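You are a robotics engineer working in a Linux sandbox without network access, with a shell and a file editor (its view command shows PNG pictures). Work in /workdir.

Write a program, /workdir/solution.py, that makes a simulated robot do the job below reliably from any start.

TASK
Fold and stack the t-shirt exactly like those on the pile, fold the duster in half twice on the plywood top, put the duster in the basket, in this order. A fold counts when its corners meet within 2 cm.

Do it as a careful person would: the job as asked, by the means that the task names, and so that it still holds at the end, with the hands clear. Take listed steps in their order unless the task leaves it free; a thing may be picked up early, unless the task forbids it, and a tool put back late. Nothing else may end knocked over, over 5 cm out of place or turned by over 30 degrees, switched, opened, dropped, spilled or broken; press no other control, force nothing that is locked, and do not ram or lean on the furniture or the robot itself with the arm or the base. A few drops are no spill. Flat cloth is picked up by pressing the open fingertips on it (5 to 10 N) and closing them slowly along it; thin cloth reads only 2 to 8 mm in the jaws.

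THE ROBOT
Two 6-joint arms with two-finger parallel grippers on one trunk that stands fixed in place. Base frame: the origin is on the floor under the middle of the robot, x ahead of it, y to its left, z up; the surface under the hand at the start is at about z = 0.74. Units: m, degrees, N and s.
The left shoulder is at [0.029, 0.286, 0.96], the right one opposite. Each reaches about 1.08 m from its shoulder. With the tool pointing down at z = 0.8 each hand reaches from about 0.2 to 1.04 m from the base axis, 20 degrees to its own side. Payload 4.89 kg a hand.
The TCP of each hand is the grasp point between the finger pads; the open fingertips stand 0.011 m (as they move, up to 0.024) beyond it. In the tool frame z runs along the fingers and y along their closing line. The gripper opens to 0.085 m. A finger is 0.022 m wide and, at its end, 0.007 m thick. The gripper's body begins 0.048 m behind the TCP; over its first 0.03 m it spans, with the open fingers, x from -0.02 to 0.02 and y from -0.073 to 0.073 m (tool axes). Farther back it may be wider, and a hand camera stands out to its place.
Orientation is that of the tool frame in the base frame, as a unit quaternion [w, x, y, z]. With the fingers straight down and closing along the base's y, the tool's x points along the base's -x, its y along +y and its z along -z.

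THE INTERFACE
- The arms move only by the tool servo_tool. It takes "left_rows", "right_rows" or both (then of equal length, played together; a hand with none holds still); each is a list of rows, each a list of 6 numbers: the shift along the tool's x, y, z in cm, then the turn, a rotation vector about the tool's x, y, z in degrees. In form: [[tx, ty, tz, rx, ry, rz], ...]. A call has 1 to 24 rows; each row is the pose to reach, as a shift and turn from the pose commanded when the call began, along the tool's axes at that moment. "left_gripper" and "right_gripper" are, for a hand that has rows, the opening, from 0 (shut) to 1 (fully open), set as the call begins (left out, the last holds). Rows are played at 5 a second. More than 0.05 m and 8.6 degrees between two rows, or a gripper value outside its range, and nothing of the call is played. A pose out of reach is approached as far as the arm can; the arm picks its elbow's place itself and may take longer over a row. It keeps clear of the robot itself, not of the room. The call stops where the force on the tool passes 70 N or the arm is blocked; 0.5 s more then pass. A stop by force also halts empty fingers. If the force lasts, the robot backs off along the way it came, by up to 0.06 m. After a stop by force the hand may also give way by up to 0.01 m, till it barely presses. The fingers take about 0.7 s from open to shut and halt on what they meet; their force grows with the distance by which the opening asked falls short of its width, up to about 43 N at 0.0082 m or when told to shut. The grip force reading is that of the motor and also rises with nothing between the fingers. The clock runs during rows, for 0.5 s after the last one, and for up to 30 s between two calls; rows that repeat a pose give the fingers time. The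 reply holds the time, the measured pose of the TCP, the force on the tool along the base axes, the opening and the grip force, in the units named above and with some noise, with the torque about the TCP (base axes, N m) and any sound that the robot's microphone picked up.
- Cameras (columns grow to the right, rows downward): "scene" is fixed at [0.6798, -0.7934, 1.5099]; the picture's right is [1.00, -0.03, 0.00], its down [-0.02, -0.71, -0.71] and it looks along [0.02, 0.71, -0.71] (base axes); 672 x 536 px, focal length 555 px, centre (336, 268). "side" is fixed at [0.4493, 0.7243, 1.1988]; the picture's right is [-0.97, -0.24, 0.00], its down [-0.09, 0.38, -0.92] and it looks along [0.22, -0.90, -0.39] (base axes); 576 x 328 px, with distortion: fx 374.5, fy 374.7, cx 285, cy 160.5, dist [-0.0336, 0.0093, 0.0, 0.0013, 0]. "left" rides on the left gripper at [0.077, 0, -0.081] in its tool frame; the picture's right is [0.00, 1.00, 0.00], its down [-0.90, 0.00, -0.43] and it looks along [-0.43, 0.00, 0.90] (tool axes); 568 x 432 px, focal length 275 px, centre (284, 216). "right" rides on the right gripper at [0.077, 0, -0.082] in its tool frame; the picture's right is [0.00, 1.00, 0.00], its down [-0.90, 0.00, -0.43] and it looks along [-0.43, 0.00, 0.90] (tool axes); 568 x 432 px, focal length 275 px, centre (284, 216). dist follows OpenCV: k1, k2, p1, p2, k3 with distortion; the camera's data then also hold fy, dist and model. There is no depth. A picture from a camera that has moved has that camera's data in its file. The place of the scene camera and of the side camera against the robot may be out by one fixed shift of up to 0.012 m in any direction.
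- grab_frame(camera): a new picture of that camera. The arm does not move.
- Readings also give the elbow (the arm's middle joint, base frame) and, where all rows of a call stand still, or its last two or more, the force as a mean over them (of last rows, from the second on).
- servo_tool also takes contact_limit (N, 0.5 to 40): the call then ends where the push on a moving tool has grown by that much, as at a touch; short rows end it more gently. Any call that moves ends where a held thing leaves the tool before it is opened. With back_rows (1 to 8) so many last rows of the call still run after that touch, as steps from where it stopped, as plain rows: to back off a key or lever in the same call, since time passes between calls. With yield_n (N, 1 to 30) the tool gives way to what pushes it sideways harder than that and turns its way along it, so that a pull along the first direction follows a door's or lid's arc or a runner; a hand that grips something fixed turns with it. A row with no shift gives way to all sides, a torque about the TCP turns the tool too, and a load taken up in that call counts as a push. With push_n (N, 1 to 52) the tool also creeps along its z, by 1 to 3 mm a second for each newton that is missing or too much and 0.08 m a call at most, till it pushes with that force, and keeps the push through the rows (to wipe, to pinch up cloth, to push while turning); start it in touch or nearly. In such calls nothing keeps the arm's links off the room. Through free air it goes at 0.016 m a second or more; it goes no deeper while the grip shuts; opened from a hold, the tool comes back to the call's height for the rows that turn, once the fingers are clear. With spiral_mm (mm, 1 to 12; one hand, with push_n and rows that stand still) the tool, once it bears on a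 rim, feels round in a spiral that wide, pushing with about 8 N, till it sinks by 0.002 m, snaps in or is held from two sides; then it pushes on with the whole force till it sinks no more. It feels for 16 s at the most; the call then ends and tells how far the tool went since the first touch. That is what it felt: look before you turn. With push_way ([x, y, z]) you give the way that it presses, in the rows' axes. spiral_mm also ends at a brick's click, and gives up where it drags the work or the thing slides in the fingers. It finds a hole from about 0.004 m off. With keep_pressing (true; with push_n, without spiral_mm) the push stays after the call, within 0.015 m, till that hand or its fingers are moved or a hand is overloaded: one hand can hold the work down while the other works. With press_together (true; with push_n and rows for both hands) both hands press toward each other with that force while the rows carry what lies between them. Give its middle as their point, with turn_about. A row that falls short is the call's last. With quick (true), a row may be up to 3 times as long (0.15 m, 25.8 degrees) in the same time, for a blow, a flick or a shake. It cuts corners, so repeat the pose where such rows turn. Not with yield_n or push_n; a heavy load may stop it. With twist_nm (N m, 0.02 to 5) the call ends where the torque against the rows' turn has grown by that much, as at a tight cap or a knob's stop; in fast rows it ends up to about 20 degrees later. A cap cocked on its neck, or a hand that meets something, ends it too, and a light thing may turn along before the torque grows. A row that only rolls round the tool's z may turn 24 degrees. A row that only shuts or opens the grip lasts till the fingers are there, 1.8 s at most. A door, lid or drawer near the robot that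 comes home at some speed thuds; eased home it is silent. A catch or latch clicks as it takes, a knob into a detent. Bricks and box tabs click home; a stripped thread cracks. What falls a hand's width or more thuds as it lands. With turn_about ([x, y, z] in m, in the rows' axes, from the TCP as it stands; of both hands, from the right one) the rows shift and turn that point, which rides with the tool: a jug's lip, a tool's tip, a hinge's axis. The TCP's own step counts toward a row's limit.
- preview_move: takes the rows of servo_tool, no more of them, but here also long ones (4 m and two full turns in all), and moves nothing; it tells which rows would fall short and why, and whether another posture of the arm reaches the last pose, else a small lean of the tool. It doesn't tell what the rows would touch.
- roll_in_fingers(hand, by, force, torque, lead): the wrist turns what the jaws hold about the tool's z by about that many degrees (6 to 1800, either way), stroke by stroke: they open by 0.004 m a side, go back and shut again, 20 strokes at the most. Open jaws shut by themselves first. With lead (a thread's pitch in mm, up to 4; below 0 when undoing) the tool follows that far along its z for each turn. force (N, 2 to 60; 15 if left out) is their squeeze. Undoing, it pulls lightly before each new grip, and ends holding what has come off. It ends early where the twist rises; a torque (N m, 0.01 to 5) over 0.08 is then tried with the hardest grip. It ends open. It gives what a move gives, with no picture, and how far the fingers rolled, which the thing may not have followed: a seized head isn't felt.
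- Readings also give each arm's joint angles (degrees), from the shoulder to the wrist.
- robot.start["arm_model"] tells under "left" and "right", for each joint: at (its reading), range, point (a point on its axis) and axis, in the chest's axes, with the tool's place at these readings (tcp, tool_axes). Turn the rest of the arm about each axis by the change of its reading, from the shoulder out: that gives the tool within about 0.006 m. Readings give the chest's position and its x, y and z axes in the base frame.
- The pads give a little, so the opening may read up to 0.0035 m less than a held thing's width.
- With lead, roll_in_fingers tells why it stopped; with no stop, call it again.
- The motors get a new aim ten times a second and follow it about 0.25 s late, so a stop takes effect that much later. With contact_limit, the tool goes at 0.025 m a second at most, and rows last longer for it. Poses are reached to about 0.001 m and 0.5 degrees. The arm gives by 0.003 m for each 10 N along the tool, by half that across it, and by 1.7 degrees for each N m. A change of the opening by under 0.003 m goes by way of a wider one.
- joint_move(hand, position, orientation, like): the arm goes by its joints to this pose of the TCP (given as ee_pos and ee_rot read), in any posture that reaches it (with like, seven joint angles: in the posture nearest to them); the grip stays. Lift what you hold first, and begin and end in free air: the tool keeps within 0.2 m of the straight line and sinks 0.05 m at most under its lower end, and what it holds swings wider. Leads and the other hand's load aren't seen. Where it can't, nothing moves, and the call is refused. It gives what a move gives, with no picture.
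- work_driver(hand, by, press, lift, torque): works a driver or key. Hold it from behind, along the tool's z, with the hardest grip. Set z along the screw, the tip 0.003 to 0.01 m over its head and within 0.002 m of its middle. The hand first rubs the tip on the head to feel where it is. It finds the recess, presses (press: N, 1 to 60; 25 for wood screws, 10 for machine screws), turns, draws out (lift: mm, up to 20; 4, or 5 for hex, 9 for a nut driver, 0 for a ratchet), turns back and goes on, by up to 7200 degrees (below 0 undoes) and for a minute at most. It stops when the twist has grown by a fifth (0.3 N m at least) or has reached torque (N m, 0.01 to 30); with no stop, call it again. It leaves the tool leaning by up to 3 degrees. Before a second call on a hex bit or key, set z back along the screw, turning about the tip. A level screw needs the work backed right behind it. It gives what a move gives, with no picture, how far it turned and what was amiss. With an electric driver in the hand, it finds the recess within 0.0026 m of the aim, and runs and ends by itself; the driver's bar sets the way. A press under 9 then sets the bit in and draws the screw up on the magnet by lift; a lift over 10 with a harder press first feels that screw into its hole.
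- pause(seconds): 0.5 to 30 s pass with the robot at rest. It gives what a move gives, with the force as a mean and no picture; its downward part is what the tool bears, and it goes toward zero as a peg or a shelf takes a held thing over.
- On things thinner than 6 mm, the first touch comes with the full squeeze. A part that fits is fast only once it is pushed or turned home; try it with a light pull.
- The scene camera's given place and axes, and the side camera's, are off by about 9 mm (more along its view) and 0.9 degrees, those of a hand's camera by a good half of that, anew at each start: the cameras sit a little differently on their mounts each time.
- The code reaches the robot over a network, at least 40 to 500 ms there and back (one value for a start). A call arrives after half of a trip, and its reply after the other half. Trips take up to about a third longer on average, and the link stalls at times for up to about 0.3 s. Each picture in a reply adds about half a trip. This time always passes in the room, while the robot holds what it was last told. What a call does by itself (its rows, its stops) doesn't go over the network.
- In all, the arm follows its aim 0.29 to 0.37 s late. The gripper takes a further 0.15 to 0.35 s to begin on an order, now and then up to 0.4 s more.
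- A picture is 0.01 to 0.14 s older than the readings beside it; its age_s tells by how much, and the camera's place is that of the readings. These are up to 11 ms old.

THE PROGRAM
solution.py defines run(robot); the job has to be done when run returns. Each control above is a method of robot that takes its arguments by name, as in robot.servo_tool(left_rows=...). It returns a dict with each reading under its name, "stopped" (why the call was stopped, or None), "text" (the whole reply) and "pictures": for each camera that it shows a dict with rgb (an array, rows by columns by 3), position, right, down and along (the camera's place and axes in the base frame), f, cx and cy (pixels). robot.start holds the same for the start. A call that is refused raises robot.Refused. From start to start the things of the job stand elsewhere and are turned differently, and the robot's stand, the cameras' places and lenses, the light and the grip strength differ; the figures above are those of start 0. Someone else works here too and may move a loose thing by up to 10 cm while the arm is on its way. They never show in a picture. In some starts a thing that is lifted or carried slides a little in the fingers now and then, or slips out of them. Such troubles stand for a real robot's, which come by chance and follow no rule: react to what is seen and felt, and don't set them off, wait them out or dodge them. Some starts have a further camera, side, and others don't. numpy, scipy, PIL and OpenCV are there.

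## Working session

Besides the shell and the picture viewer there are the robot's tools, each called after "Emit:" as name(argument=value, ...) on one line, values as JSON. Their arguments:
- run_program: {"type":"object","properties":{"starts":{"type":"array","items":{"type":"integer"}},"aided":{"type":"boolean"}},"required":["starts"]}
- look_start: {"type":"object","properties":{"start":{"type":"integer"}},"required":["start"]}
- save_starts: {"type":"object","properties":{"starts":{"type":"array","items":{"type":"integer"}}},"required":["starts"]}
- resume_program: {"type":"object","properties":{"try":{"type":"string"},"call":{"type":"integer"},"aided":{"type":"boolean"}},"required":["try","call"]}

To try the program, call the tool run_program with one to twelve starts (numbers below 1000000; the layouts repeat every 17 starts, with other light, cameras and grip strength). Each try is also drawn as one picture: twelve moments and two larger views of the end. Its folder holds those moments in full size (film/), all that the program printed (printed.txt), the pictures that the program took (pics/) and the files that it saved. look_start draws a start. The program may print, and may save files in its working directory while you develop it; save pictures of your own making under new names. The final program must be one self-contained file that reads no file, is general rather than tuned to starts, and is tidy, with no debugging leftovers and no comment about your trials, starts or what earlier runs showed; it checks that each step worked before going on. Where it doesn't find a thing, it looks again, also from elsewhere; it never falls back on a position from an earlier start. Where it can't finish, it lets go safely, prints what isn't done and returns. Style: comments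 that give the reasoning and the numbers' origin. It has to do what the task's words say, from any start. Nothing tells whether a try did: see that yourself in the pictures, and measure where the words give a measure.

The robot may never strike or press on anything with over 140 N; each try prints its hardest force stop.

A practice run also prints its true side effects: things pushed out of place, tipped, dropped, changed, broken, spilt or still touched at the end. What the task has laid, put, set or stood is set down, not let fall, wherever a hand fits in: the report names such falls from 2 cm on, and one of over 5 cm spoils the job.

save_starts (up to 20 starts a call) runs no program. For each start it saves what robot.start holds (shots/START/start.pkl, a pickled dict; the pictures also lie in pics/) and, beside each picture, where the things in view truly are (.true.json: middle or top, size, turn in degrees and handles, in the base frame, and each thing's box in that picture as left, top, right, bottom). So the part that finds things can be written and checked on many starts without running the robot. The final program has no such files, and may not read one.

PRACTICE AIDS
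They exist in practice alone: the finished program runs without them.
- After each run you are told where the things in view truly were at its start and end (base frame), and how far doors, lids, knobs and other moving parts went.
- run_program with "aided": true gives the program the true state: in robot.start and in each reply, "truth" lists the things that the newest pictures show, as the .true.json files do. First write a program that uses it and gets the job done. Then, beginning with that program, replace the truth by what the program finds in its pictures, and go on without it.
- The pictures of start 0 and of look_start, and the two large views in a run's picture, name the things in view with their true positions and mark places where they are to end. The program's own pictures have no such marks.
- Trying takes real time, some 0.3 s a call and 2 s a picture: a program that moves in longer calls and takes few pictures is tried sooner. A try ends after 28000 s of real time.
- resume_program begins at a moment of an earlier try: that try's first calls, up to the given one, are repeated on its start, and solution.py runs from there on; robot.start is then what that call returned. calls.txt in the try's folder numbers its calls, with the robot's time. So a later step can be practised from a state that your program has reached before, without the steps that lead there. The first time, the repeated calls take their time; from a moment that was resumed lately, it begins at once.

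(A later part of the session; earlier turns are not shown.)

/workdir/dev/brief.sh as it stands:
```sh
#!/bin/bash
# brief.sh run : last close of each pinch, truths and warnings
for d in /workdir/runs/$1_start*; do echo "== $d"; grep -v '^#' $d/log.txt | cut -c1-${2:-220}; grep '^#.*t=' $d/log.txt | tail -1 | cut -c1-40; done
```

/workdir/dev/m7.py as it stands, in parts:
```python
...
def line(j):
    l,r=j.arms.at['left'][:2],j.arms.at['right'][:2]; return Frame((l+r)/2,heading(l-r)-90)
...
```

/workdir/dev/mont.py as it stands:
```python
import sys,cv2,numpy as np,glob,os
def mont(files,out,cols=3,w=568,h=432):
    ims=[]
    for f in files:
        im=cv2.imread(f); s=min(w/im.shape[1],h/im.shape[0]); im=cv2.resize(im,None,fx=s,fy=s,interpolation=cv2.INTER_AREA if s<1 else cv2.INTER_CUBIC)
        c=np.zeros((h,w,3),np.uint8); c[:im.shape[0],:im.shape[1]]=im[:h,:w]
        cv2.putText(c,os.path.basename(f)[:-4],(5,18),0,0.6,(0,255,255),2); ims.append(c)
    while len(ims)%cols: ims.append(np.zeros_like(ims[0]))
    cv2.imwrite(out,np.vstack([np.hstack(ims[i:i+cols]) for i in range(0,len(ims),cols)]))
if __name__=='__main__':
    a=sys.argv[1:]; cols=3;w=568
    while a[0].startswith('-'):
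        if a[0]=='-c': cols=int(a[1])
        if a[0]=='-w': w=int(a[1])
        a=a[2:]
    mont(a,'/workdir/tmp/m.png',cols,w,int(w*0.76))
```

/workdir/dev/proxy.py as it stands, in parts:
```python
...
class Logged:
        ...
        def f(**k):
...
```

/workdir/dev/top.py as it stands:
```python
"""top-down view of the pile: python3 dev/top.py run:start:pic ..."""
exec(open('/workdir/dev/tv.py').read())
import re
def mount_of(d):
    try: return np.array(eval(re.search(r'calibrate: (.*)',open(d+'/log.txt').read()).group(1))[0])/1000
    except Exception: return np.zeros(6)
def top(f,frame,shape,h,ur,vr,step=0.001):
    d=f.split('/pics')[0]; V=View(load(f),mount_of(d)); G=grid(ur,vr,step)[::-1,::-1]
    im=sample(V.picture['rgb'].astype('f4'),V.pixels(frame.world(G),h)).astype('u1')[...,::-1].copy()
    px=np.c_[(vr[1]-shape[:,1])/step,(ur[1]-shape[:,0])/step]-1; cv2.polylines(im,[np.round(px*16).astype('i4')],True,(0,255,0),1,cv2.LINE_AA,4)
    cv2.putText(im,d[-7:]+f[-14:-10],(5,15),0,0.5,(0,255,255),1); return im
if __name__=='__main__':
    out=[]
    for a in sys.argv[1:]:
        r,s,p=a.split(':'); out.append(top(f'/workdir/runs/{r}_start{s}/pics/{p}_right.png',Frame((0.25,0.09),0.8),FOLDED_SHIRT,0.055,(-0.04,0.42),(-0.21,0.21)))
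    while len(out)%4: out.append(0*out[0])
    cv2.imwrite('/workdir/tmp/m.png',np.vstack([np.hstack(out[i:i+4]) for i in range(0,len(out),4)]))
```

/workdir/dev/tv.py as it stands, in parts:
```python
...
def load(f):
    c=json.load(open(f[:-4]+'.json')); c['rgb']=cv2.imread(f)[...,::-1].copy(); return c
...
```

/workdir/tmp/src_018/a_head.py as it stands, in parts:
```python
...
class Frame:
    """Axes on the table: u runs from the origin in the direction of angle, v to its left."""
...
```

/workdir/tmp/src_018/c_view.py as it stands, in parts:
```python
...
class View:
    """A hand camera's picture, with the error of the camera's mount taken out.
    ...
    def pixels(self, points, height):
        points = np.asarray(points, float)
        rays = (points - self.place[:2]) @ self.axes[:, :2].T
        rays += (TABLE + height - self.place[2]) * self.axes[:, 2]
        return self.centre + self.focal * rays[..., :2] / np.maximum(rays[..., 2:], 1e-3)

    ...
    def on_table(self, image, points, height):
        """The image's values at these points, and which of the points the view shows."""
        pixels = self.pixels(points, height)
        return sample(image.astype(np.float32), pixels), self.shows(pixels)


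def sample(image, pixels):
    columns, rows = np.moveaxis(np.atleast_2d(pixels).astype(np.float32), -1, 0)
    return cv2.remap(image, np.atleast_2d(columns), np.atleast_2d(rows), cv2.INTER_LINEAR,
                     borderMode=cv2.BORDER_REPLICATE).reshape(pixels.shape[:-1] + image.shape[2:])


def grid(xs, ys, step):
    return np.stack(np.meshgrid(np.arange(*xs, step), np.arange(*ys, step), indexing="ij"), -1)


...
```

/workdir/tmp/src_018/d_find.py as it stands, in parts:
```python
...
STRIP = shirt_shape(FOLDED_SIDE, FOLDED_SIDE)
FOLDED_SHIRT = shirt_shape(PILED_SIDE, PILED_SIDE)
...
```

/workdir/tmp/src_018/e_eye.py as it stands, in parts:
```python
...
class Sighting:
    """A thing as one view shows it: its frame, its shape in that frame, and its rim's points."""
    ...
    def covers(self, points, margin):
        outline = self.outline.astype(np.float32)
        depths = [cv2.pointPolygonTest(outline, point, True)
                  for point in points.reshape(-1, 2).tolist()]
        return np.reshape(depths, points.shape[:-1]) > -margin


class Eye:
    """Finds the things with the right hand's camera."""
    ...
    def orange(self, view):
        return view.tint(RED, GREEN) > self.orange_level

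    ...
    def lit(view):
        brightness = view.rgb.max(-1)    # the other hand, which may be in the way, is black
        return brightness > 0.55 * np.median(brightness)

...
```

Emit:
run_program(starts=[307,308,310,313])

```text
start 307: the program ran to its end; ended at 308 s after 126 calls; force stops 0; side effects: none; picture: runs/019_start307/film.png
truly, at the start (base frame, m): orange t-shirt middle [0.595, -0.475, 0.742]; duster middle [0.802, 0.1, 0.745]; plywood top top [0.63, -0.675, 0.74], turned -90.0 degrees; wash basket top [0.803, 0.099, 0.744], turned -94.0 degrees; folded orange t-shirt middle [0.434, 0.091, 0.769], turned -89.0 degrees; folded orange t-shirt middle [0.451, 0.096, 0.749], turned -91.0 degrees; basket middle [0.803, 0.099, 0.767], turned -94.0 degrees
truly, at the end (base frame, m): orange t-shirt middle [0.423, 0.088, 0.793]; duster middle [0.551, -0.308, 0.745]; plywood top top [0.63, -0.675, 0.74], turned -90.0 degrees; wash basket top [0.803, 0.099, 0.744], turned -94.0 degrees; light switch rocker middle [1.034, 0.0, 1.193], turned to 7.0 degrees (shut -7.0, open 7.0); folded orange t-shirt middle [0.433, 0.091, 0.769], turned -89.0 degrees; folded orange t-shirt middle [0.451, 0.096, 0.749], turned -91.0 degrees
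truly, parts that move: light switch rocker turns from -7 (shut) to 7 (open) degrees: 7 at the start, 7 to 7 on the way, 7 at the end
Done: fold and stack the t-shirt
tidy the duster: the fingers get no hold of the cloth
fold the duster once: it doesn't lie as it should
Stopped: couldn't fold the duster once. Not done: fold the duster twice; put the duster in the basket

start 308: the program ran to its end; ended at 276 s after 114 calls; force stops 0; side effects: none; picture: runs/019_start308/film.png
truly, at the start (base frame, m): orange t-shirt middle [0.598, -0.445, 0.742]; duster middle [0.845, 0.065, 0.745]; plywood top top [0.63, -0.675, 0.74], turned -90.0 degrees; wash basket top [0.846, 0.064, 0.744], turned -86.0 degrees; folded orange t-shirt middle [0.433, 0.091, 0.769], turned -89.0 degrees; folded orange t-shirt middle [0.451, 0.096, 0.749], turned -91.0 degrees; basket middle [0.846, 0.064, 0.767], turned -86.0 degrees
truly, at the end (base frame, m): orange t-shirt middle [0.425, 0.092, 0.79]; duster middle [0.849, 0.071, 0.749]; plywood top top [0.63, -0.675, 0.74], turned -90.0 degrees; wash basket top [0.846, 0.064, 0.744], turned -86.0 degrees; basket middle [0.846, 0.064, 0.767], turned -86.0 degrees; light switch rocker middle [1.034, 0.0, 1.193], turned to 7.0 degrees (shut -7.0, open 7.0); folded orange t-shirt middle [0.433, 0.091, 0.769], turned -89.0 degrees; folded orange t-shirt middle [0.451, 0.096, 0.749], turned -91.0 degrees
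truly, parts that move: light switch rocker turns from -7 (shut) to 7 (open) degrees: 7 at the start, 7 to 7 on the way, 7 at the end
Done: fold and stack the t-shirt
Done: fold the duster twice
Done: put the duster in the basket

start 310: the program ran to its end; ended at 235 s after 101 calls; force stops 0; side effects: none; picture: runs/019_start310/film.png
truly, at the start (base frame, m): orange t-shirt middle [0.592, -0.475, 0.742]; duster middle [0.818, 0.065, 0.745]; plywood top top [0.63, -0.675, 0.74], turned -90.0 degrees; wash basket top [0.819, 0.064, 0.744], turned -87.0 degrees; folded orange t-shirt middle [0.433, 0.091, 0.769], turned -89.0 degrees; folded orange t-shirt middle [0.451, 0.096, 0.749], turned -91.0 degrees; basket middle [0.819, 0.064, 0.767], turned -87.0 degrees
truly, at the end (base frame, m): orange t-shirt middle [0.467, -0.341, 0.752]; duster middle [0.818, 0.065, 0.745]; plywood top top [0.63, -0.675, 0.74], turned -90.0 degrees; wash basket top [0.819, 0.064, 0.744], turned -87.0 degrees; folded orange t-shirt middle [0.433, 0.091, 0.769], turned -89.0 degrees; folded orange t-shirt middle [0.451, 0.096, 0.749], turned -91.0 degrees
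truly, parts that move: light switch rocker turns from -7 (shut) to 7 (open) degrees: 7 at the start, 7 to 7 on the way, 7 at the end
stack the shirt: the cloth has been moved
stack the shirt: the cloth has been moved
stack the shirt: the cloth has been moved
stack the shirt: the cloth has been moved
Stopped: couldn't stack the shirt. Not done: fold and stack the t-shirt; fold the duster twice; put the duster in the basket

start 313: the program ran to its end; ended at 270 s after 115 calls; force stops 0; side effects: none; picture: runs/019_start313/film.png
truly, at the start (base frame, m): orange t-shirt middle [0.593, -0.445, 0.742]; duster middle [0.831, 0.078, 0.745]; plywood top top [0.63, -0.675, 0.74], turned -90.0 degrees; wash basket top [0.832, 0.077, 0.744], turned -96.0 degrees; folded orange t-shirt middle [0.434, 0.091, 0.769], turned -89.0 degrees; folded orange t-shirt middle [0.451, 0.096, 0.749], turned -91.0 degrees; basket middle [0.832, 0.077, 0.767], turned -96.0 degrees
truly, at the end (base frame, m): orange t-shirt middle [0.419, 0.096, 0.791]; duster middle [0.837, 0.079, 0.748]; plywood top top [0.63, -0.675, 0.74], turned -90.0 degrees; wash basket top [0.832, 0.077, 0.744], turned -96.0 degrees; basket middle [0.832, 0.077, 0.767], turned -96.0 degrees; light switch rocker middle [1.034, 0.0, 1.193], turned to 7.0 degrees (shut -7.0, open 7.0); folded orange t-shirt middle [0.433, 0.091, 0.769], turned -89.0 degrees; folded orange t-shirt middle [0.451, 0.096, 0.749], turned -91.0 degrees
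truly, parts that move: light switch rocker turns from -7 (shut) to 7 (open) degrees: 7 at the start, 7 to 7 on the way, 7 at the end
Done: fold and stack the t-shirt
Done: fold the duster twice
Done: put the duster in the basket
```

```bash
cd /workdir && dev/brief.sh 019 140
```

```text
== /workdir/runs/019_start307
   calibrate: ([-5.8, 3.5, -6.0, -16.4, 10.9, -25.5], 0.156)
   find: [0.25, 0.094] -0.8 size [0.365, 0.286] worst [0.002, 0.004, 0.009]
   find: [0.595, -0.442] -91.7 size [0.7, 0.762] worst [0.001, 0.002, 0.005]
   has_moved: False
   pinch: [0.0034, 0.0036]
   find: [0.463, -0.419] -91.6 size [0.7, 0.512] worst [0.003, 0.006, 0.008]
   has_moved: False
   pinch: [0.0031, 0.0033]
   find: [0.469, -0.424] -93.6 size [0.7, 0.262] worst [0.001, 0.007, 0.012]
   find: [0.25, 0.094] -0.8 size [0.365, 0.286] worst [0.002, 0.004, 0.04]
   find: [0.469, -0.424] -93.6 size [0.7, 0.262] worst [0.001, 0.007, 0.012]
   has_moved: False
   pinch: [0.0035, 0.0035]
   find: [0.488, -0.299] -92.4 size [0.7, 0.262] worst [0.002, 0.007, 0.038]
   has_moved: False
   pinch: [0.0065, 0.0062]
   find: [0.255, 0.088] -0.3 size [0.365, 0.286] worst [0.003, 0.011, 0.015]
   PRINT Done: fold and stack the t-shirt
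   find_duster: [0.805, 0.098] -7.1 size [0.249, 0.283] worst [0.002, 0.007, 0.009]
   has_moved: False
   pinch: [0.0026, 0.0027]
   find_duster: [0.582, -0.318] 57.6 size [0.124, 0.283] worst [0.003, 0.007, 0.017]
   has_moved: False
   pinch: [0.0023, 0.0001]
   pinch: [0.0023, 0.0053]
      !! stopped in row 6 (right hand): the held thing left the tool; the commanded pose is now the measured one [49.7, 50.6, 0.0, 59.3, 108
   pinch: [0.0023, 0.0]
   PRINT tidy the duster: the fingers get no hold of the cloth
   find_duster: [0.55, -0.311] 56.8 size [0.124, 0.283] worst [0.007, 0.017, 0.025]
   PRINT fold the duster once: it doesn't lie as it should
   find_duster: None
   PRINT Stopped: couldn't fold the duster once. Not done: fold the duster twice; put the duster in the basket
#126 [2115s t=308.0] put_back/let_go/go 
== /workdir/runs/019_start308
   calibrate: ([-0.3, -2.3, 6.8, -4.5, 0.3, 1.8], 0.176)
   find: [0.25, 0.092] 0.5 size [0.365, 0.286] worst [0.002, 0.004, 0.009]
   find: [0.593, -0.477] 79.9 size [0.7, 0.762] worst [0.001, 0.002, 0.006]
   has_moved: False
   pinch: [0.0039, 0.0039]
   find: [0.461, -0.423] 84.8 size [0.7, 0.512] worst [0.002, 0.004, 0.008]
   has_moved: False
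   pinch: [0.0043, 0.0031]
   find: [0.462, -0.428] 84.7 size [0.7, 0.262] worst [0.002, 0.004, 0.007]
   find: [0.25, 0.091] 0.4 size [0.365, 0.286] worst [0.002, 0.026, 0.039]
   find: [0.462, -0.428] 84.7 size [0.7, 0.262] worst [0.002, 0.004, 0.006]
   has_moved: False
   pinch: [0.0077, 0.007]
   find: [0.254, 0.088] -0.2 size [0.365, 0.286] worst [0.003, 0.013, 0.019]
   PRINT Done: fold and stack the t-shirt
   find_duster: [0.849, 0.063] 2.4 size [0.247, 0.283] worst [0.003, 0.008, 0.009]
   has_moved: False
   pinch: [0.0029, 0.0028]
   find_duster: [0.587, -0.32] 58.9 size [0.123, 0.283] worst [0.003, 0.004, 0.006]
   has_moved: False
   pinch: [0.0053, 0.0035]
   find_duster: [0.566, -0.289] -29.9 size [0.142, 0.123] worst [0.001, 0.004, 0.007]
   PRINT Done: fold the duster twice
   find: [0.846, 0.066] 3.5 size [0.29, 0.33] worst [0.005, 0.023, 0.04]
   has_moved: False
   pinch: [0.0064, 0.004]
   has_gone: False
   find_duster: [0.846, 0.069] 4.0 size [0.142, 0.123] worst [0.002, 0.008, 0.013]
   PRINT Done: put the duster in the basket
#113 [2061s t=276.1] <genexpr>/picture_f
== /workdir/runs/019_start310
   calibrate: ([4.6, 1.0, 13.9, -1.1, 4.4, -20.5], 0.147)
   find: [0.251, 0.093] 0.1 size [0.365, 0.286] worst [0.002, 0.019, 0.039]
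   find: [0.599, -0.44] -101.5 size [0.7, 0.762] worst [0.001, 0.002, 0.006]
   has_moved: False
   pinch: [0.0044, 0.0048]
   find: [0.464, -0.409] -92.2 size [0.7, 0.512] worst [0.002, 0.006, 0.019]
   has_moved: False
   pinch: [0.0045, 0.0034]
   find: [0.465, -0.413] -93.6 size [0.7, 0.262] worst [0.003, 0.007, 0.009]
   find: [0.25, 0.093] 0.2 size [0.365, 0.286] worst [0.002, 0.034, 0.039]
   find: [0.466, -0.412] -93.7 size [0.7, 0.262] worst [0.003, 0.006, 0.009]
   has_moved: False
   pinch: [0.0046, 0.0068]
   find: [0.472, -0.299] -95.2 size [0.7, 0.262] worst [0.003, 0.005, 0.007]
   has_moved: True
   PRINT stack the shirt: the cloth has been moved
   find: [0.471, -0.299] -95.2 size [0.7, 0.262] worst [0.003, 0.005, 0.007]
   has_moved: True
   PRINT stack the shirt: the cloth has been moved
   find: [0.472, -0.299] -95.2 size [0.7, 0.262] worst [0.002, 0.005, 0.007]
   has_moved: True
   PRINT stack the shirt: the cloth has been moved
   find: [0.472, -0.299] -95.2 size [0.7, 0.262] worst [0.003, 0.005, 0.007]
   has_moved: True
   PRINT stack the shirt: the cloth has been moved
   find: [0.471, -0.299] -95.2 size [0.7, 0.262] worst [0.003, 0.005, 0.007]
   PRINT Stopped: couldn't stack the shirt. Not done: fold and stack the t-shirt; fold the duster twice; put the duster in the basket
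#101 [1441s t=234.6] put_back/let_go/go 
== /workdir/runs/019_start313
   calibrate: ([-3.7, -4.3, -11.8, 2.1, 0.6, -5.9], 0.162)
   find: [0.249, 0.089] 1.1 size [0.365, 0.286] worst [0.002, 0.004, 0.009]
   find: [0.598, -0.479] 98.1 size [0.7, 0.762] worst [0.001, 0.002, 0.005]
   has_moved: False
   pinch: [0.0032, 0.0041]
   find: [0.457, -0.426] 88.3 size [0.7, 0.512] worst [0.002, 0.004, 0.007]
   has_moved: False
   pinch: [0.0036, 0.0035]
   find: [0.467, -0.419] 88.8 size [0.7, 0.262] worst [0.002, 0.006, 0.011]
   find: [0.249, 0.089] 0.9 size [0.365, 0.286] worst [0.002, 0.02, 0.039]
   find: [0.468, -0.419] 88.8 size [0.7, 0.262] worst [0.002, 0.006, 0.013]
   has_moved: False
   pinch: [0.0069, 0.0073]
   find: [0.251, 0.098] 0.1 size [0.365, 0.286] worst [0.003, 0.013, 0.024]
   PRINT Done: fold and stack the t-shirt
   find_duster: [0.834, 0.075] -7.1 size [0.249, 0.284] worst [0.003, 0.008, 0.009]
   has_moved: False
   pinch: [0.0031, 0.0026]
   find_duster: [0.586, -0.321] 60.1 size [0.124, 0.284] worst [0.002, 0.004, 0.005]
   has_moved: False
   pinch: [0.0069, 0.0038]
   find_duster: [0.568, -0.288] -31.1 size [0.142, 0.124] worst [0.002, 0.003, 0.006]
   PRINT Done: fold the duster twice
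   find: [0.833, 0.077] -6.1 size [0.29, 0.33] worst [0.005, 0.025, 0.039]
   has_moved: False
   pinch: [0.0054, 0.0035]
   has_gone: False
   find_duster: [0.835, 0.077] -6.0 size [0.142, 0.124] worst [0.001, 0.005, 0.008]
   PRINT Done: put the duster in the basket
#114 [1826s t=270.2] <genexpr>/picture_f
```

```bash
cd /workdir && cat > dev/pics.py <<'E'
"""list picture files with the log line after each: python3 dev/pics.py 019_start307"""
import sys,re,glob
d='/workdir/runs/'+sys.argv[1]
pics=sorted(f for f in glob.glob(d+'/pics/*.png') if not f.split('/')[-1].startswith('000'))
L=open(d+'/log.txt').read().split('\n'); k=-1
for i,l in enumerate(L):
    if re.match(r'#\d+ picture',l):
        k+=1; print(pics[k].split('/')[-1][:-4], '' if L[i+1].startswith('#') else L[i+1].strip()[:40],end=' | ')
E
for s in 307 308 310 313; do python3 dev/pics.py 019_start$s; echo; echo; done; cat dev/tv.py
```

```text
002_right  | 005_right  | 007_right  | 010_right  | 012_right  | 015_right calibrate: ([-5.8, 3.5, -6.0, -16.4, 10. | 018_right find: [0.25, 0.094] -0.8 size [0.365, 0. | 020_right find: [0.595, -0.442] -91.7 size [0.7, 0 | 023_right has_moved: False | 037_right find: [0.463, -0.419] -91.6 size [0.7, 0 | 039_right has_moved: False | 054_right find: [0.469, -0.424] -93.6 size [0.7, 0 | 056_right find: [0.25, 0.094] -0.8 size [0.365, 0. | 059_right find: [0.469, -0.424] -93.6 size [0.7, 0 | 063_right has_moved: False | 076_right find: [0.488, -0.299] -92.4 size [0.7, 0 | 080_right has_moved: False | 095_right find: [0.255, 0.088] -0.3 size [0.365, 0 | 098_right  | 101_right find_duster: [0.805, 0.098] -7.1 size [0 | 105_right has_moved: False | 120_right find_duster: [0.582, -0.318] 57.6 size [ | 122_right has_moved: False | 149_right find_duster: [0.55, -0.311] 56.8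 size [0 | 152_right  | 154_right  | 156_right find_duster: None | 

002_right  | 005_right  | 007_right  | 010_right  | 012_right  | 015_right calibrate: ([-0.3, -2.3, 6.8, -4.5, 0.3, | 018_right find: [0.25, 0.092] 0.5 size [0.365, 0.2 | 020_right find: [0.593, -0.477] 79.9 size [0.7, 0. | 023_right has_moved: False | 037_right find: [0.461, -0.423] 84.8 size [0.7, 0. | 039_right has_moved: False | 053_right find: [0.462, -0.428] 84.7 size [0.7, 0. | 055_right find: [0.25, 0.091] 0.4 size [0.365, 0.2 | 058_right find: [0.462, -0.428] 84.7 size [0.7, 0. | 062_right has_moved: False | 079_right find: [0.254, 0.088] -0.2 size [0.365, 0 | 081_right  | 085_right find_duster: [0.849, 0.063] 2.4 size [0. | 089_right has_moved: False | 104_right find_duster: [0.587, -0.32] 58.9 size [0 | 106_right has_moved: False | 121_right find_duster: [0.566, -0.289] -29.9 size  | 123_right  | 126_right find: [0.846, 0.066] 3.5 size [0.29, 0.3 | 129_right has_moved: False | 137_right has_gone: False | 143_right find_duster: [0.846, 0.069] 4.0 size [0. | 

002_right  | 005_right  | 007_right  | 010_right  | 012_right  | 015_right calibrate: ([4.6, 1.0, 13.9, -1.1, 4.4,  | 018_right find: [0.251, 0.093] 0.1 size [0.365, 0. | 020_right find: [0.599, -0.44] -101.5 size [0.7, 0 | 023_right has_moved: False | 037_right find: [0.464, -0.409] -92.2 size [0.7, 0 | 039_right has_moved: False | 053_right find: [0.465, -0.413] -93.6 size [0.7, 0 | 055_right find: [0.25, 0.093] 0.2 size [0.365, 0.2 | 058_right find: [0.466, -0.412] -93.7 size [0.7, 0 | 062_right has_moved: False | 075_right  | 077_right find: [0.472, -0.299] -95.2 size [0.7, 0 | 081_right has_moved: True | 087_right  | 089_right find: [0.471, -0.299] -95.2 size [0.7, 0 | 093_right has_moved: True | 099_right  | 101_right find: [0.472,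 -0.299] -95.2 size [0.7, 0 | 105_right has_moved: True | 111_right  | 113_right find: [0.472, -0.299] -95.2 size [0.7, 0 | 117_right has_moved: True | 123_right  | 125_right find: [0.471, -0.299] -95.2 size [0.7, 0 | 

002_right  | 005_right  | 007_right  | 010_right  | 012_right  | 015_right calibrate: ([-3.7, -4.3, -11.8, 2.1, 0.6 | 018_right find: [0.249, 0.089] 1.1 size [0.365, 0. | 020_right find: [0.598, -0.479] 98.1 size [0.7, 0. | 023_right has_moved: False | 037_right find: [0.457, -0.426] 88.3 size [0.7, 0. | 039_right has_moved: False | 053_right find: [0.467, -0.419] 88.8 size [0.7, 0. | 055_right find: [0.249, 0.089] 0.9 size [0.365, 0. | 058_right find: [0.468, -0.419] 88.8 size [0.7, 0. | 062_right has_moved: False | 078_right find: [0.251, 0.098] 0.1 size [0.365, 0. | 081_right  | 085_right find_duster: [0.834, 0.075] -7.1 size [0 | 089_right has_moved: False | 105_right find_duster: [0.586, -0.321] 60.1 size [ | 107_right has_moved: False | 122_right find_duster: [0.568, -0.288] -31.1 size  | 124_right  | 128_right find: [0.833, 0.077] -6.1 size [0.29, 0. | 130_right has_moved: False | 138_right has_gone: False | 145_right find_duster: [0.835, 0.077] -6.0 size [0 | 

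import sys,json,glob,time
SRC=''.join(open(f).read() for f in sorted(glob.glob('/workdir/src/[a-z]_*.py')))
exec(SRC)
def load(f):
    c=json.load(open(f[:-4]+'.json')); c['rgb']=cv2.imread(f)[...,::-1].copy(); return c
def truth(s): return {t['name']:t for t in reversed(json.load(open(f'/workdir/shots/{s}/pics/000_scene.true.json'))['things'])}
```

```bash
cd /workdir && R=runs/019_start && python3 dev/mont.py -c 3 -w 568 ${R}310/pics/075_right.png ${R}310/pics/077_right.png ${R}310/pics/081_right.png ${R}307/pics/101_right.png ${R}307/pics/120_right.png ${R}307/pics/149_right.png; grep -n -A16 "find_duster: \[0.805" ${R}307/log.txt | cut -c1-190
```

```text
96:   find_duster: [0.805, 0.098] -7.1 size [0.249, 0.283] worst [0.002, 0.007, 0.009]
97-#78 [1739s t=196.5] fold_once/pick_up/go | l [0.641, 0.269, 1.004] F[0.1, 0.9, 0.4] o0.0854 | r [0.768, 0.016, 1.028] F[0.3, 0.3, -0.4] o0.0853
98-#79 [1744s t=201.6] fold_once/pick_up/go | l [0.821, 0.222, 0.851] F[-0.3, 0.0, -0.8] o0.0854 | r [0.79, -0.018, 0.853] F[-0.1, 0.3, -0.8] o0.0853
99-#80 picture right
100-   has_moved: False
101-#81 [1749s t=203.8] new/pinch/go | l [0.82, 0.223, 0.774] F[-0.2, -0.1, 0.3] o0.0451 | r [0.791, -0.018, 0.779] F[-0.6, 0.1, 0.2] o0.0451
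102-#82 [1754s t=205.4] pick_up/new/pinch push | l [0.822, 0.221, 0.767] F[-1.1, -0.2, 8.2] o0.0458 | r [0.79, -0.018, 0.767] F[-0.6, -0.9, 7.5] o0.0456
103-#83 [1764s t=207.7] pick_up/new/pinch push | l [0.822, 0.221, 0.77] F[0.0, -1.0, 7.2] o0.0203 | r [0.791, -0.017, 0.77] F[1.0, -0.1, 7.6] o0.0224
104-#84 [1795s t=213.8] pick_up/new/pinch shut | l [0.822, 0.221, 0.77] F[-1.6, -1.0, 7.5] o0.0026 | r [0.79, -0.017, 0.77] F[0.4, 1.7, 6.3] o0.0027
105-   pinch: [0.0026, 0.0027]
106-#85 [1807s t=216.4] pick_up/carry/go | l [0.792, 0.223, 0.992] F[0.0, -1.3, -0.6] o0.0026 | r [0.761, -0.015, 0.991] F[-0.2, 0.0, 0.1] o0.0027
107-#86 [1820s t=219.5] fold_once/carry/go | l [0.606, -0.045, 0.99] F[0.3, -1.4, -0.1] o0.0026 | r [0.781, -0.208, 0.992] F[-0.4, 0.3, 1.1] o0.0027
108-#87 [1835s t=222.6] lay/carry/go | l [0.561, -0.122, 0.907] F[1.3, -0.1, 0.5] o0.0026 | r [0.769, -0.243, 0.906] F[-0.6, -0.8, -0.2] o0.0027
109-#88 [1848s t=226.2] lay/carry/go | l [0.456, -0.304, 0.773] F[0.0, -0.6, 0.1] o0.0026 | r [0.664, -0.424, 0.774] F[-1.0, 0.3, -0.9] o0.0027
110-#89 [1859s t=228.3] lay/let_go/go | l [0.456, -0.304, 0.773] F[0.3, -0.1, 0.0] o0.0286 | r [0.664, -0.424, 0.774] F[-0.7, 0.8, -0.5] o0.0279
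111-#90 [1864s t=230.2] lay/let_go/go | l [0.457, -0.303, 0.893] F[-0.1, 0.4, 0.6] o0.0286 | r [0.664, -0.424, 0.893] F[-0.3, -0.1, 0.3] o0.0278
112-#91 [1869s t=234.6] <genexpr>/picture_from/go | l [0.422, 0.332, 1.092] F[-1.0, 0.3, -0.6] o0.0852 | r [0.626, -0.247, 0.946] F[-0.4, -0.3, 0.4] o0.0847
```

View /workdir/tmp/m.png

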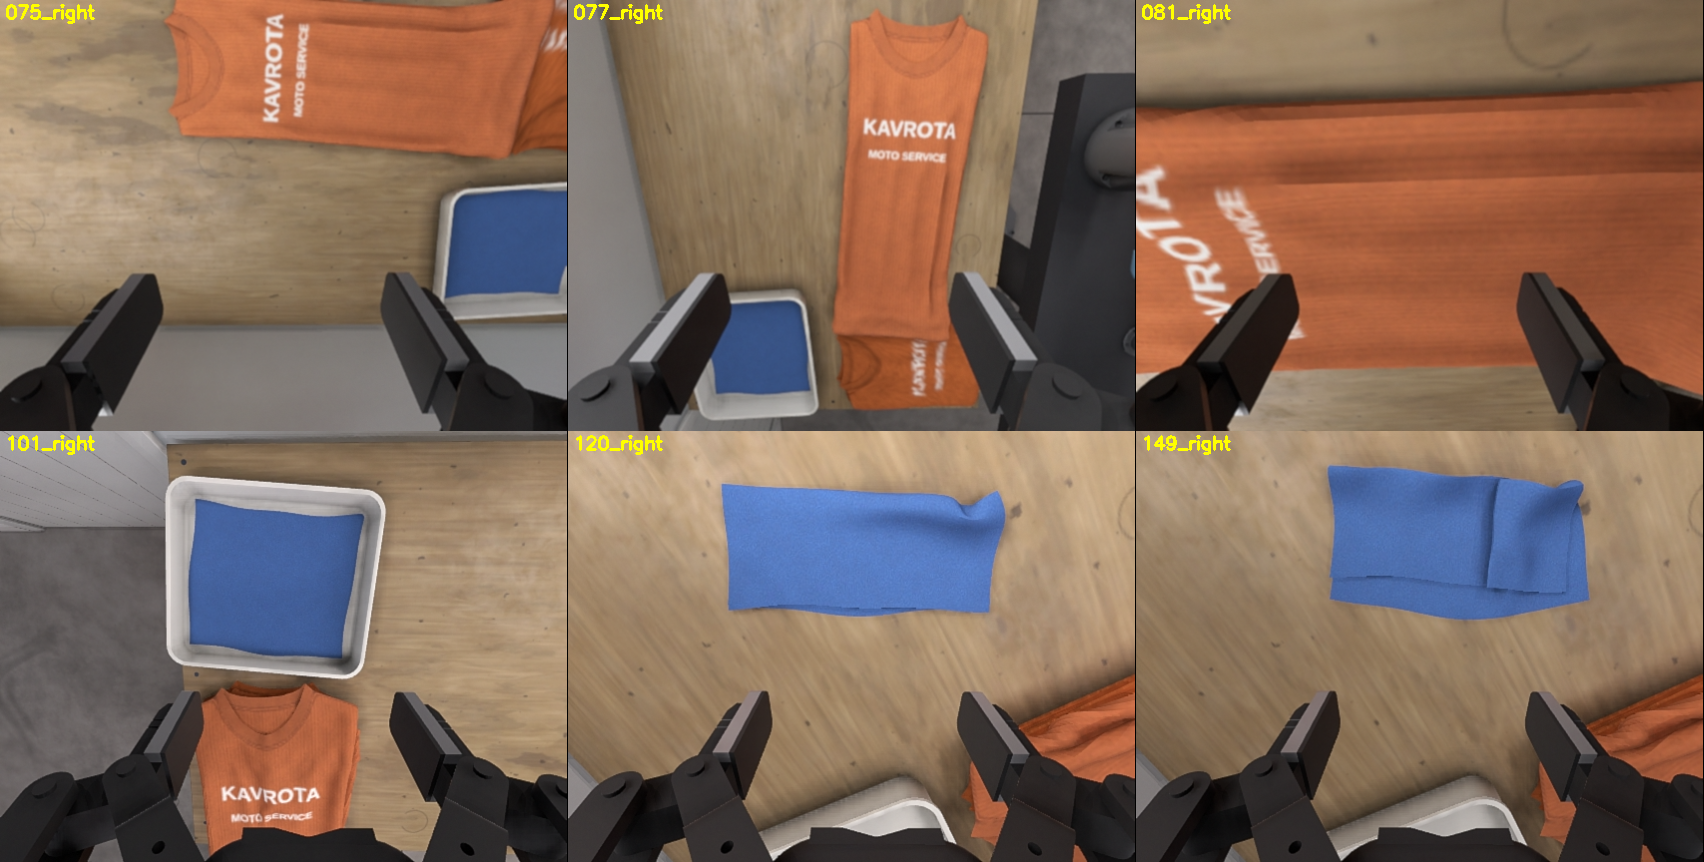

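```bash
cd /workdir && cat > tmp/a.py <<'E'
exec(open('/workdir/dev/top.py').read().split("if __name__")[0])
d='/workdir/runs/019_start310'; m=mount_of(d)
B=View(load(d+'/pics/077_right.png'),m); N=View(load(d+'/pics/081_right.png'),m)
E=Eye(None,None); E.orange_level=0.147
pts=grid(*np.add.outer(N.place[:2],[-0.3,0.3]),0.004)
S=Sighting(B,E.orange,0.003,Frame((0.472,-0.299),-95.2),STRIP,None)
was,sb=B.on_table(E.orange(B),pts,0.003); has,sn=N.on_table(E.orange(N),pts,0.003); clear=N.on_table(E.lit(N),pts,0.003)[0]>.5
D=(np.abs(was-has)>.5)&sb&sn&clear&S.covers(pts,0.035)
a=sample(B.rgb,B.pixels(pts,.003))*sb[...,None]; b=sample(N.rgb,N.pixels(pts,.003))*sn[...,None]; c=(a+b)/2; c[D]=(0,255,0)
im=np.hstack([a,b,c]).clip(0,255).astype('u1')[...,::-1]; im=cv2.resize(im,None,fx=3.5,fy=3.5,interpolation=cv2.INTER_NEAREST)
print(cv2.erode(D.astype('u1'),np.ones((4,4),'u1')).sum(), N.place)
F=Frame((0.25,0.09),0.8)
row=np.hstack([top(f'/workdir/runs/019_start{s}/pics/{p}_right.png',F,FOLDED_SHIRT,h,(-0.04,0.42),(-0.21,0.21)) for s,p,h in((308,'018',0.03),(307,'095',.055),(308,'079',.055),(313,'078',.055))])
W=max(im.shape[1],row.shape[1]); pad=lambda x:np.pad(x,((0,0),(0,W-x.shape[1]),(0,0)))
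cv2.imwrite('/workdir/tmp/m.png',np.vstack([pad(im),pad(row)]))
E
python3 tmp/a.py
```

```text
42 [ 0.32202785 -0.28032666  0.9169545 ]
```

View /workdir/tmp/m.png

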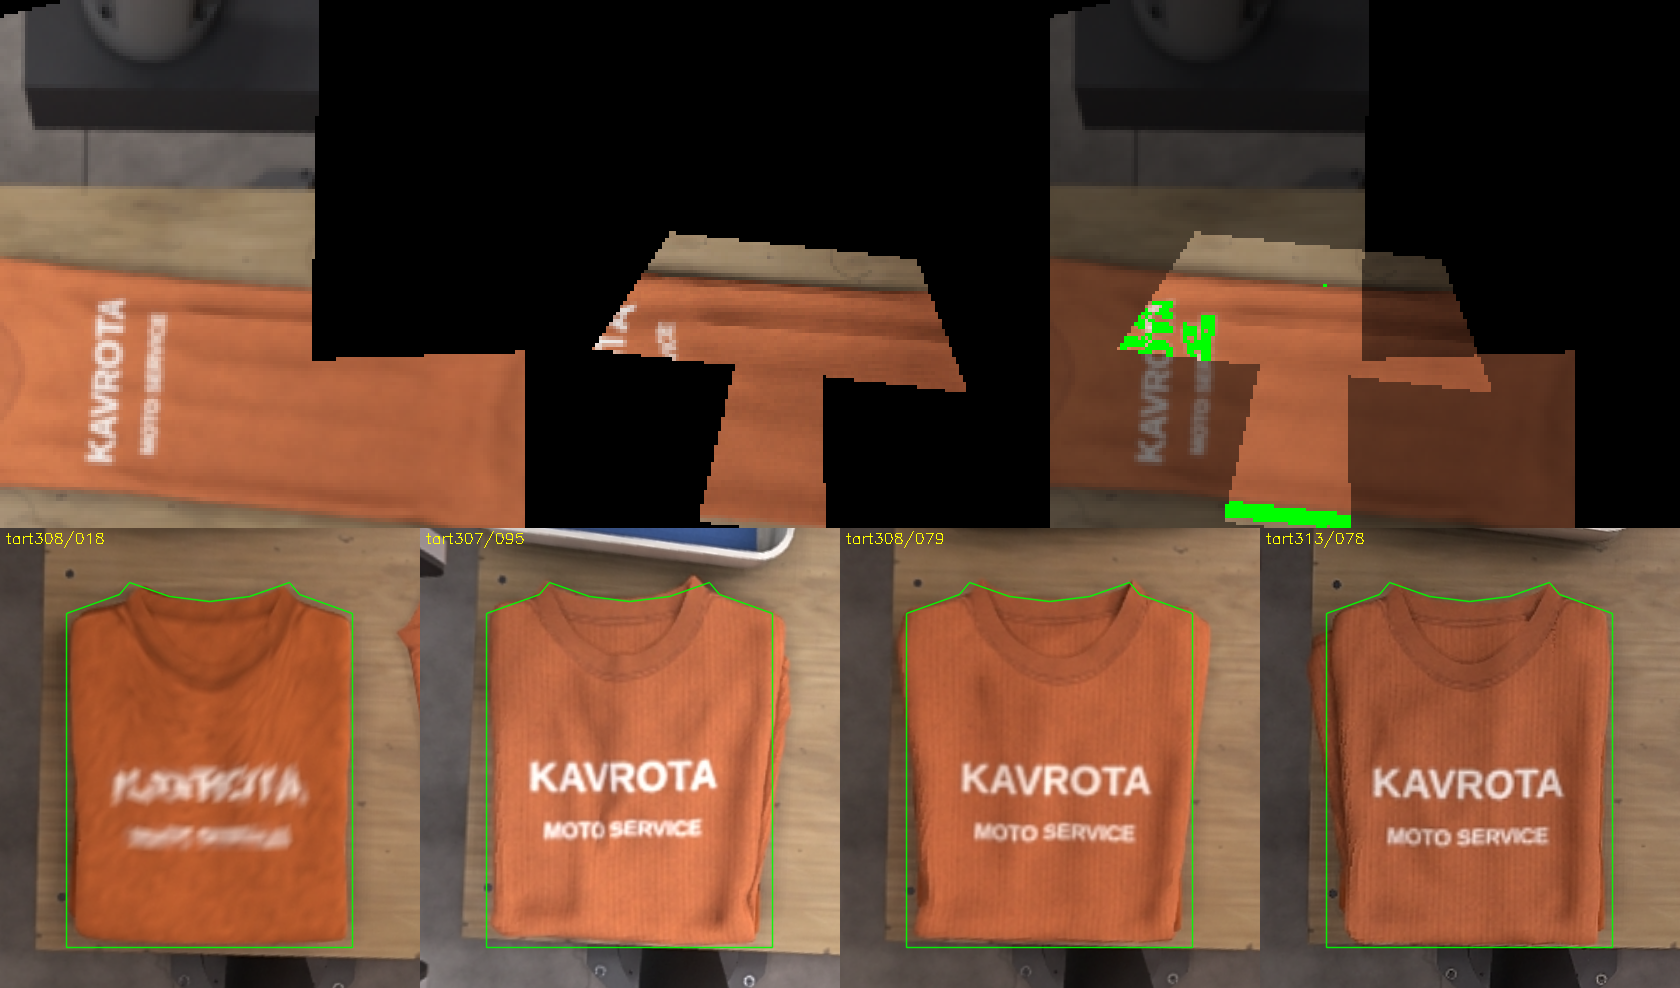

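```bash
cd /workdir && R=runs/019_start && python3 dev/mont.py -c 3 -w 568 ${R}307/pics/098_right.png ${R}308/pics/081_right.png ${R}313/pics/081_right.png ${R}308/pics/121_right.png ${R}308/pics/123_right.png ${R}308/pics/143_right.png ${R}313/pics/122_right.png ${R}313/pics/124_right.png ${R}313/pics/145_right.png
```

```text
(no output)
```

View /workdir/tmp/m.png

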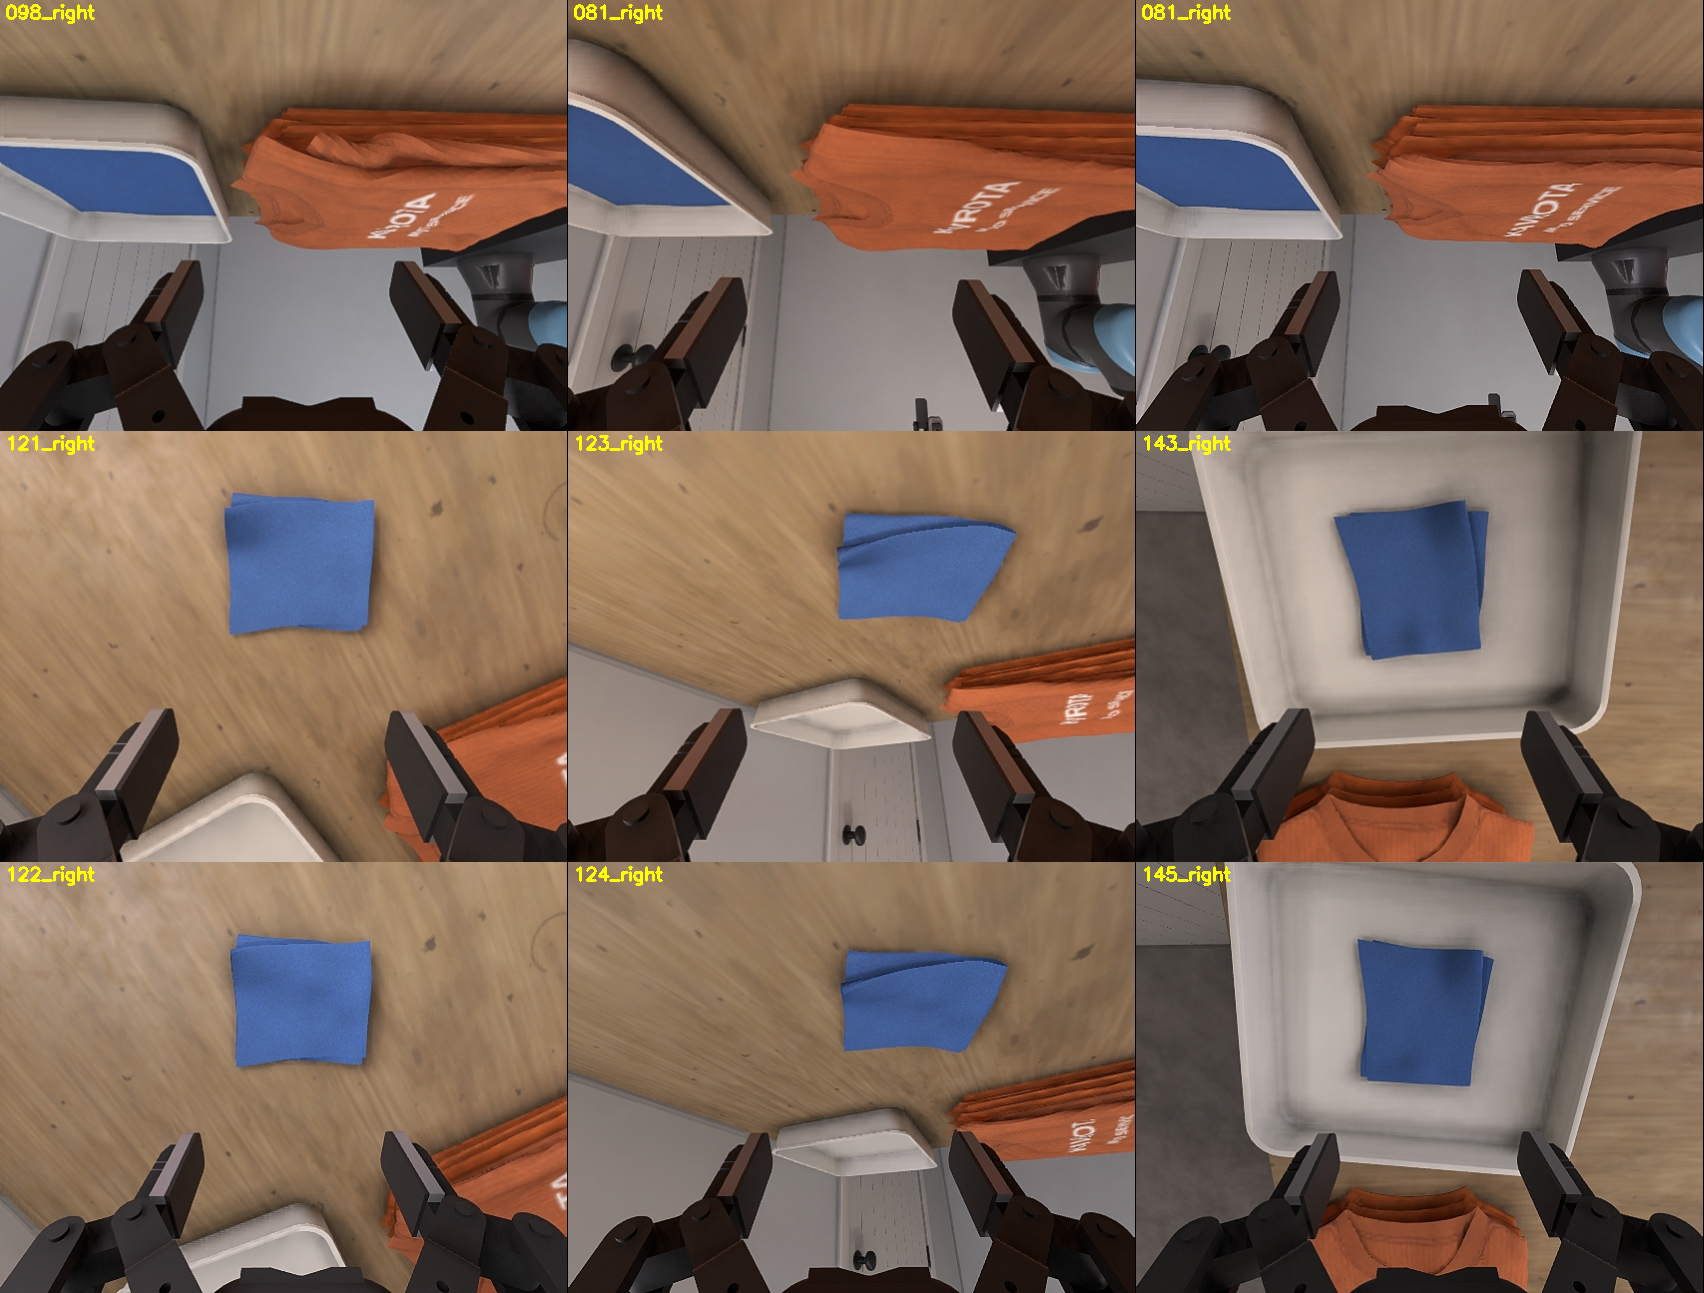

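```bash
cd /workdir && cat > dev/crop.py <<'E'
"""crops with pixel rulers: python3 dev/crop.py cols scale run:start:pic:x0:y0:x1:y1[:flip] ..."""
import sys,cv2,numpy as np
cols,k=int(sys.argv[1]),float(sys.argv[2]); out=[]
for a in sys.argv[3:]:
    r,s,p,x0,y0,x1,y1,*f=a.split(':'); x0,y0,x1,y1=map(int,(x0,y0,x1,y1))
    p=p if '_' in p else p+'_right'
    im=cv2.imread(f'/workdir/runs/{r}_start{s}/pics/{p}.png')[y0:y1,x0:x1]
    im=cv2.resize(im,None,fx=k,fy=k,interpolation=cv2.INTER_CUBIC)
    if f: im=im[::-1,::-1].copy()
    else:
        for x in range(-(-x0//20)*20,x1,20): cv2.line(im,(int((x-x0+.5)*k),0),(int((x-x0+.5)*k),8),(0,255,255)); cv2.putText(im,str(x),(int((x-x0)*k)-10,20),0,0.35,(0,255,255))
        for y in range(-(-y0//20)*20,y1,20): cv2.line(im,(0,int((y-y0+.5)*k)),(8,int((y-y0+.5)*k)),(0,255,255)); cv2.putText(im,str(y),(10,int((y-y0)*k)+5),0,0.35,(0,255,255))
    cv2.putText(im,f'{s}/{p}',(40,im.shape[0]-6),0,0.5,(255,255,0)); out.append(im)
H=max(i.shape[0] for i in out); W=max(i.shape[1] for i in out)
out=[np.pad(i,((0,H-i.shape[0]),(0,W-i.shape[1]),(0,0))) for i in out]
while len(out)%cols: out.append(0*out[0])
cv2.imwrite('/workdir/tmp/m.png',np.vstack([np.hstack(out[i:i+cols]) for i in range(0,len(out),cols)]))
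E
python3 dev/crop.py 2 2.6 019:307:098:220:90:568:260:f 019:307:076:120:0:568:170 019:308:081:220:90:568:260:f 019:313:081:220:90:568:260:f && cp tmp/m.png tmp/m1.png && python3 dev/crop.py 4 5 019:308:121:210:50:290:130 019:308:123:255:65:335:145 019:313:122:215:55:295:135 019:313:124:255:70:335:150 && python3 -c "
import cv2,numpy as np
a,b=cv2.imread('/workdir/tmp/m1.png'),cv2.imread('/workdir/tmp/m.png');a=cv2.resize(a,None,fx=0.75,fy=0.75,interpolation=cv2.INTER_AREA);W=max(a.shape[1],b.shape[1]);p=lambda x:np.pad(x,((0,0),(0,W-x.shape[1]),(0,0)));cv2.imwrite('/workdir/tmp/m.png',np.vstack([p(a),p(b)]))"
```

```text
(no output)
```

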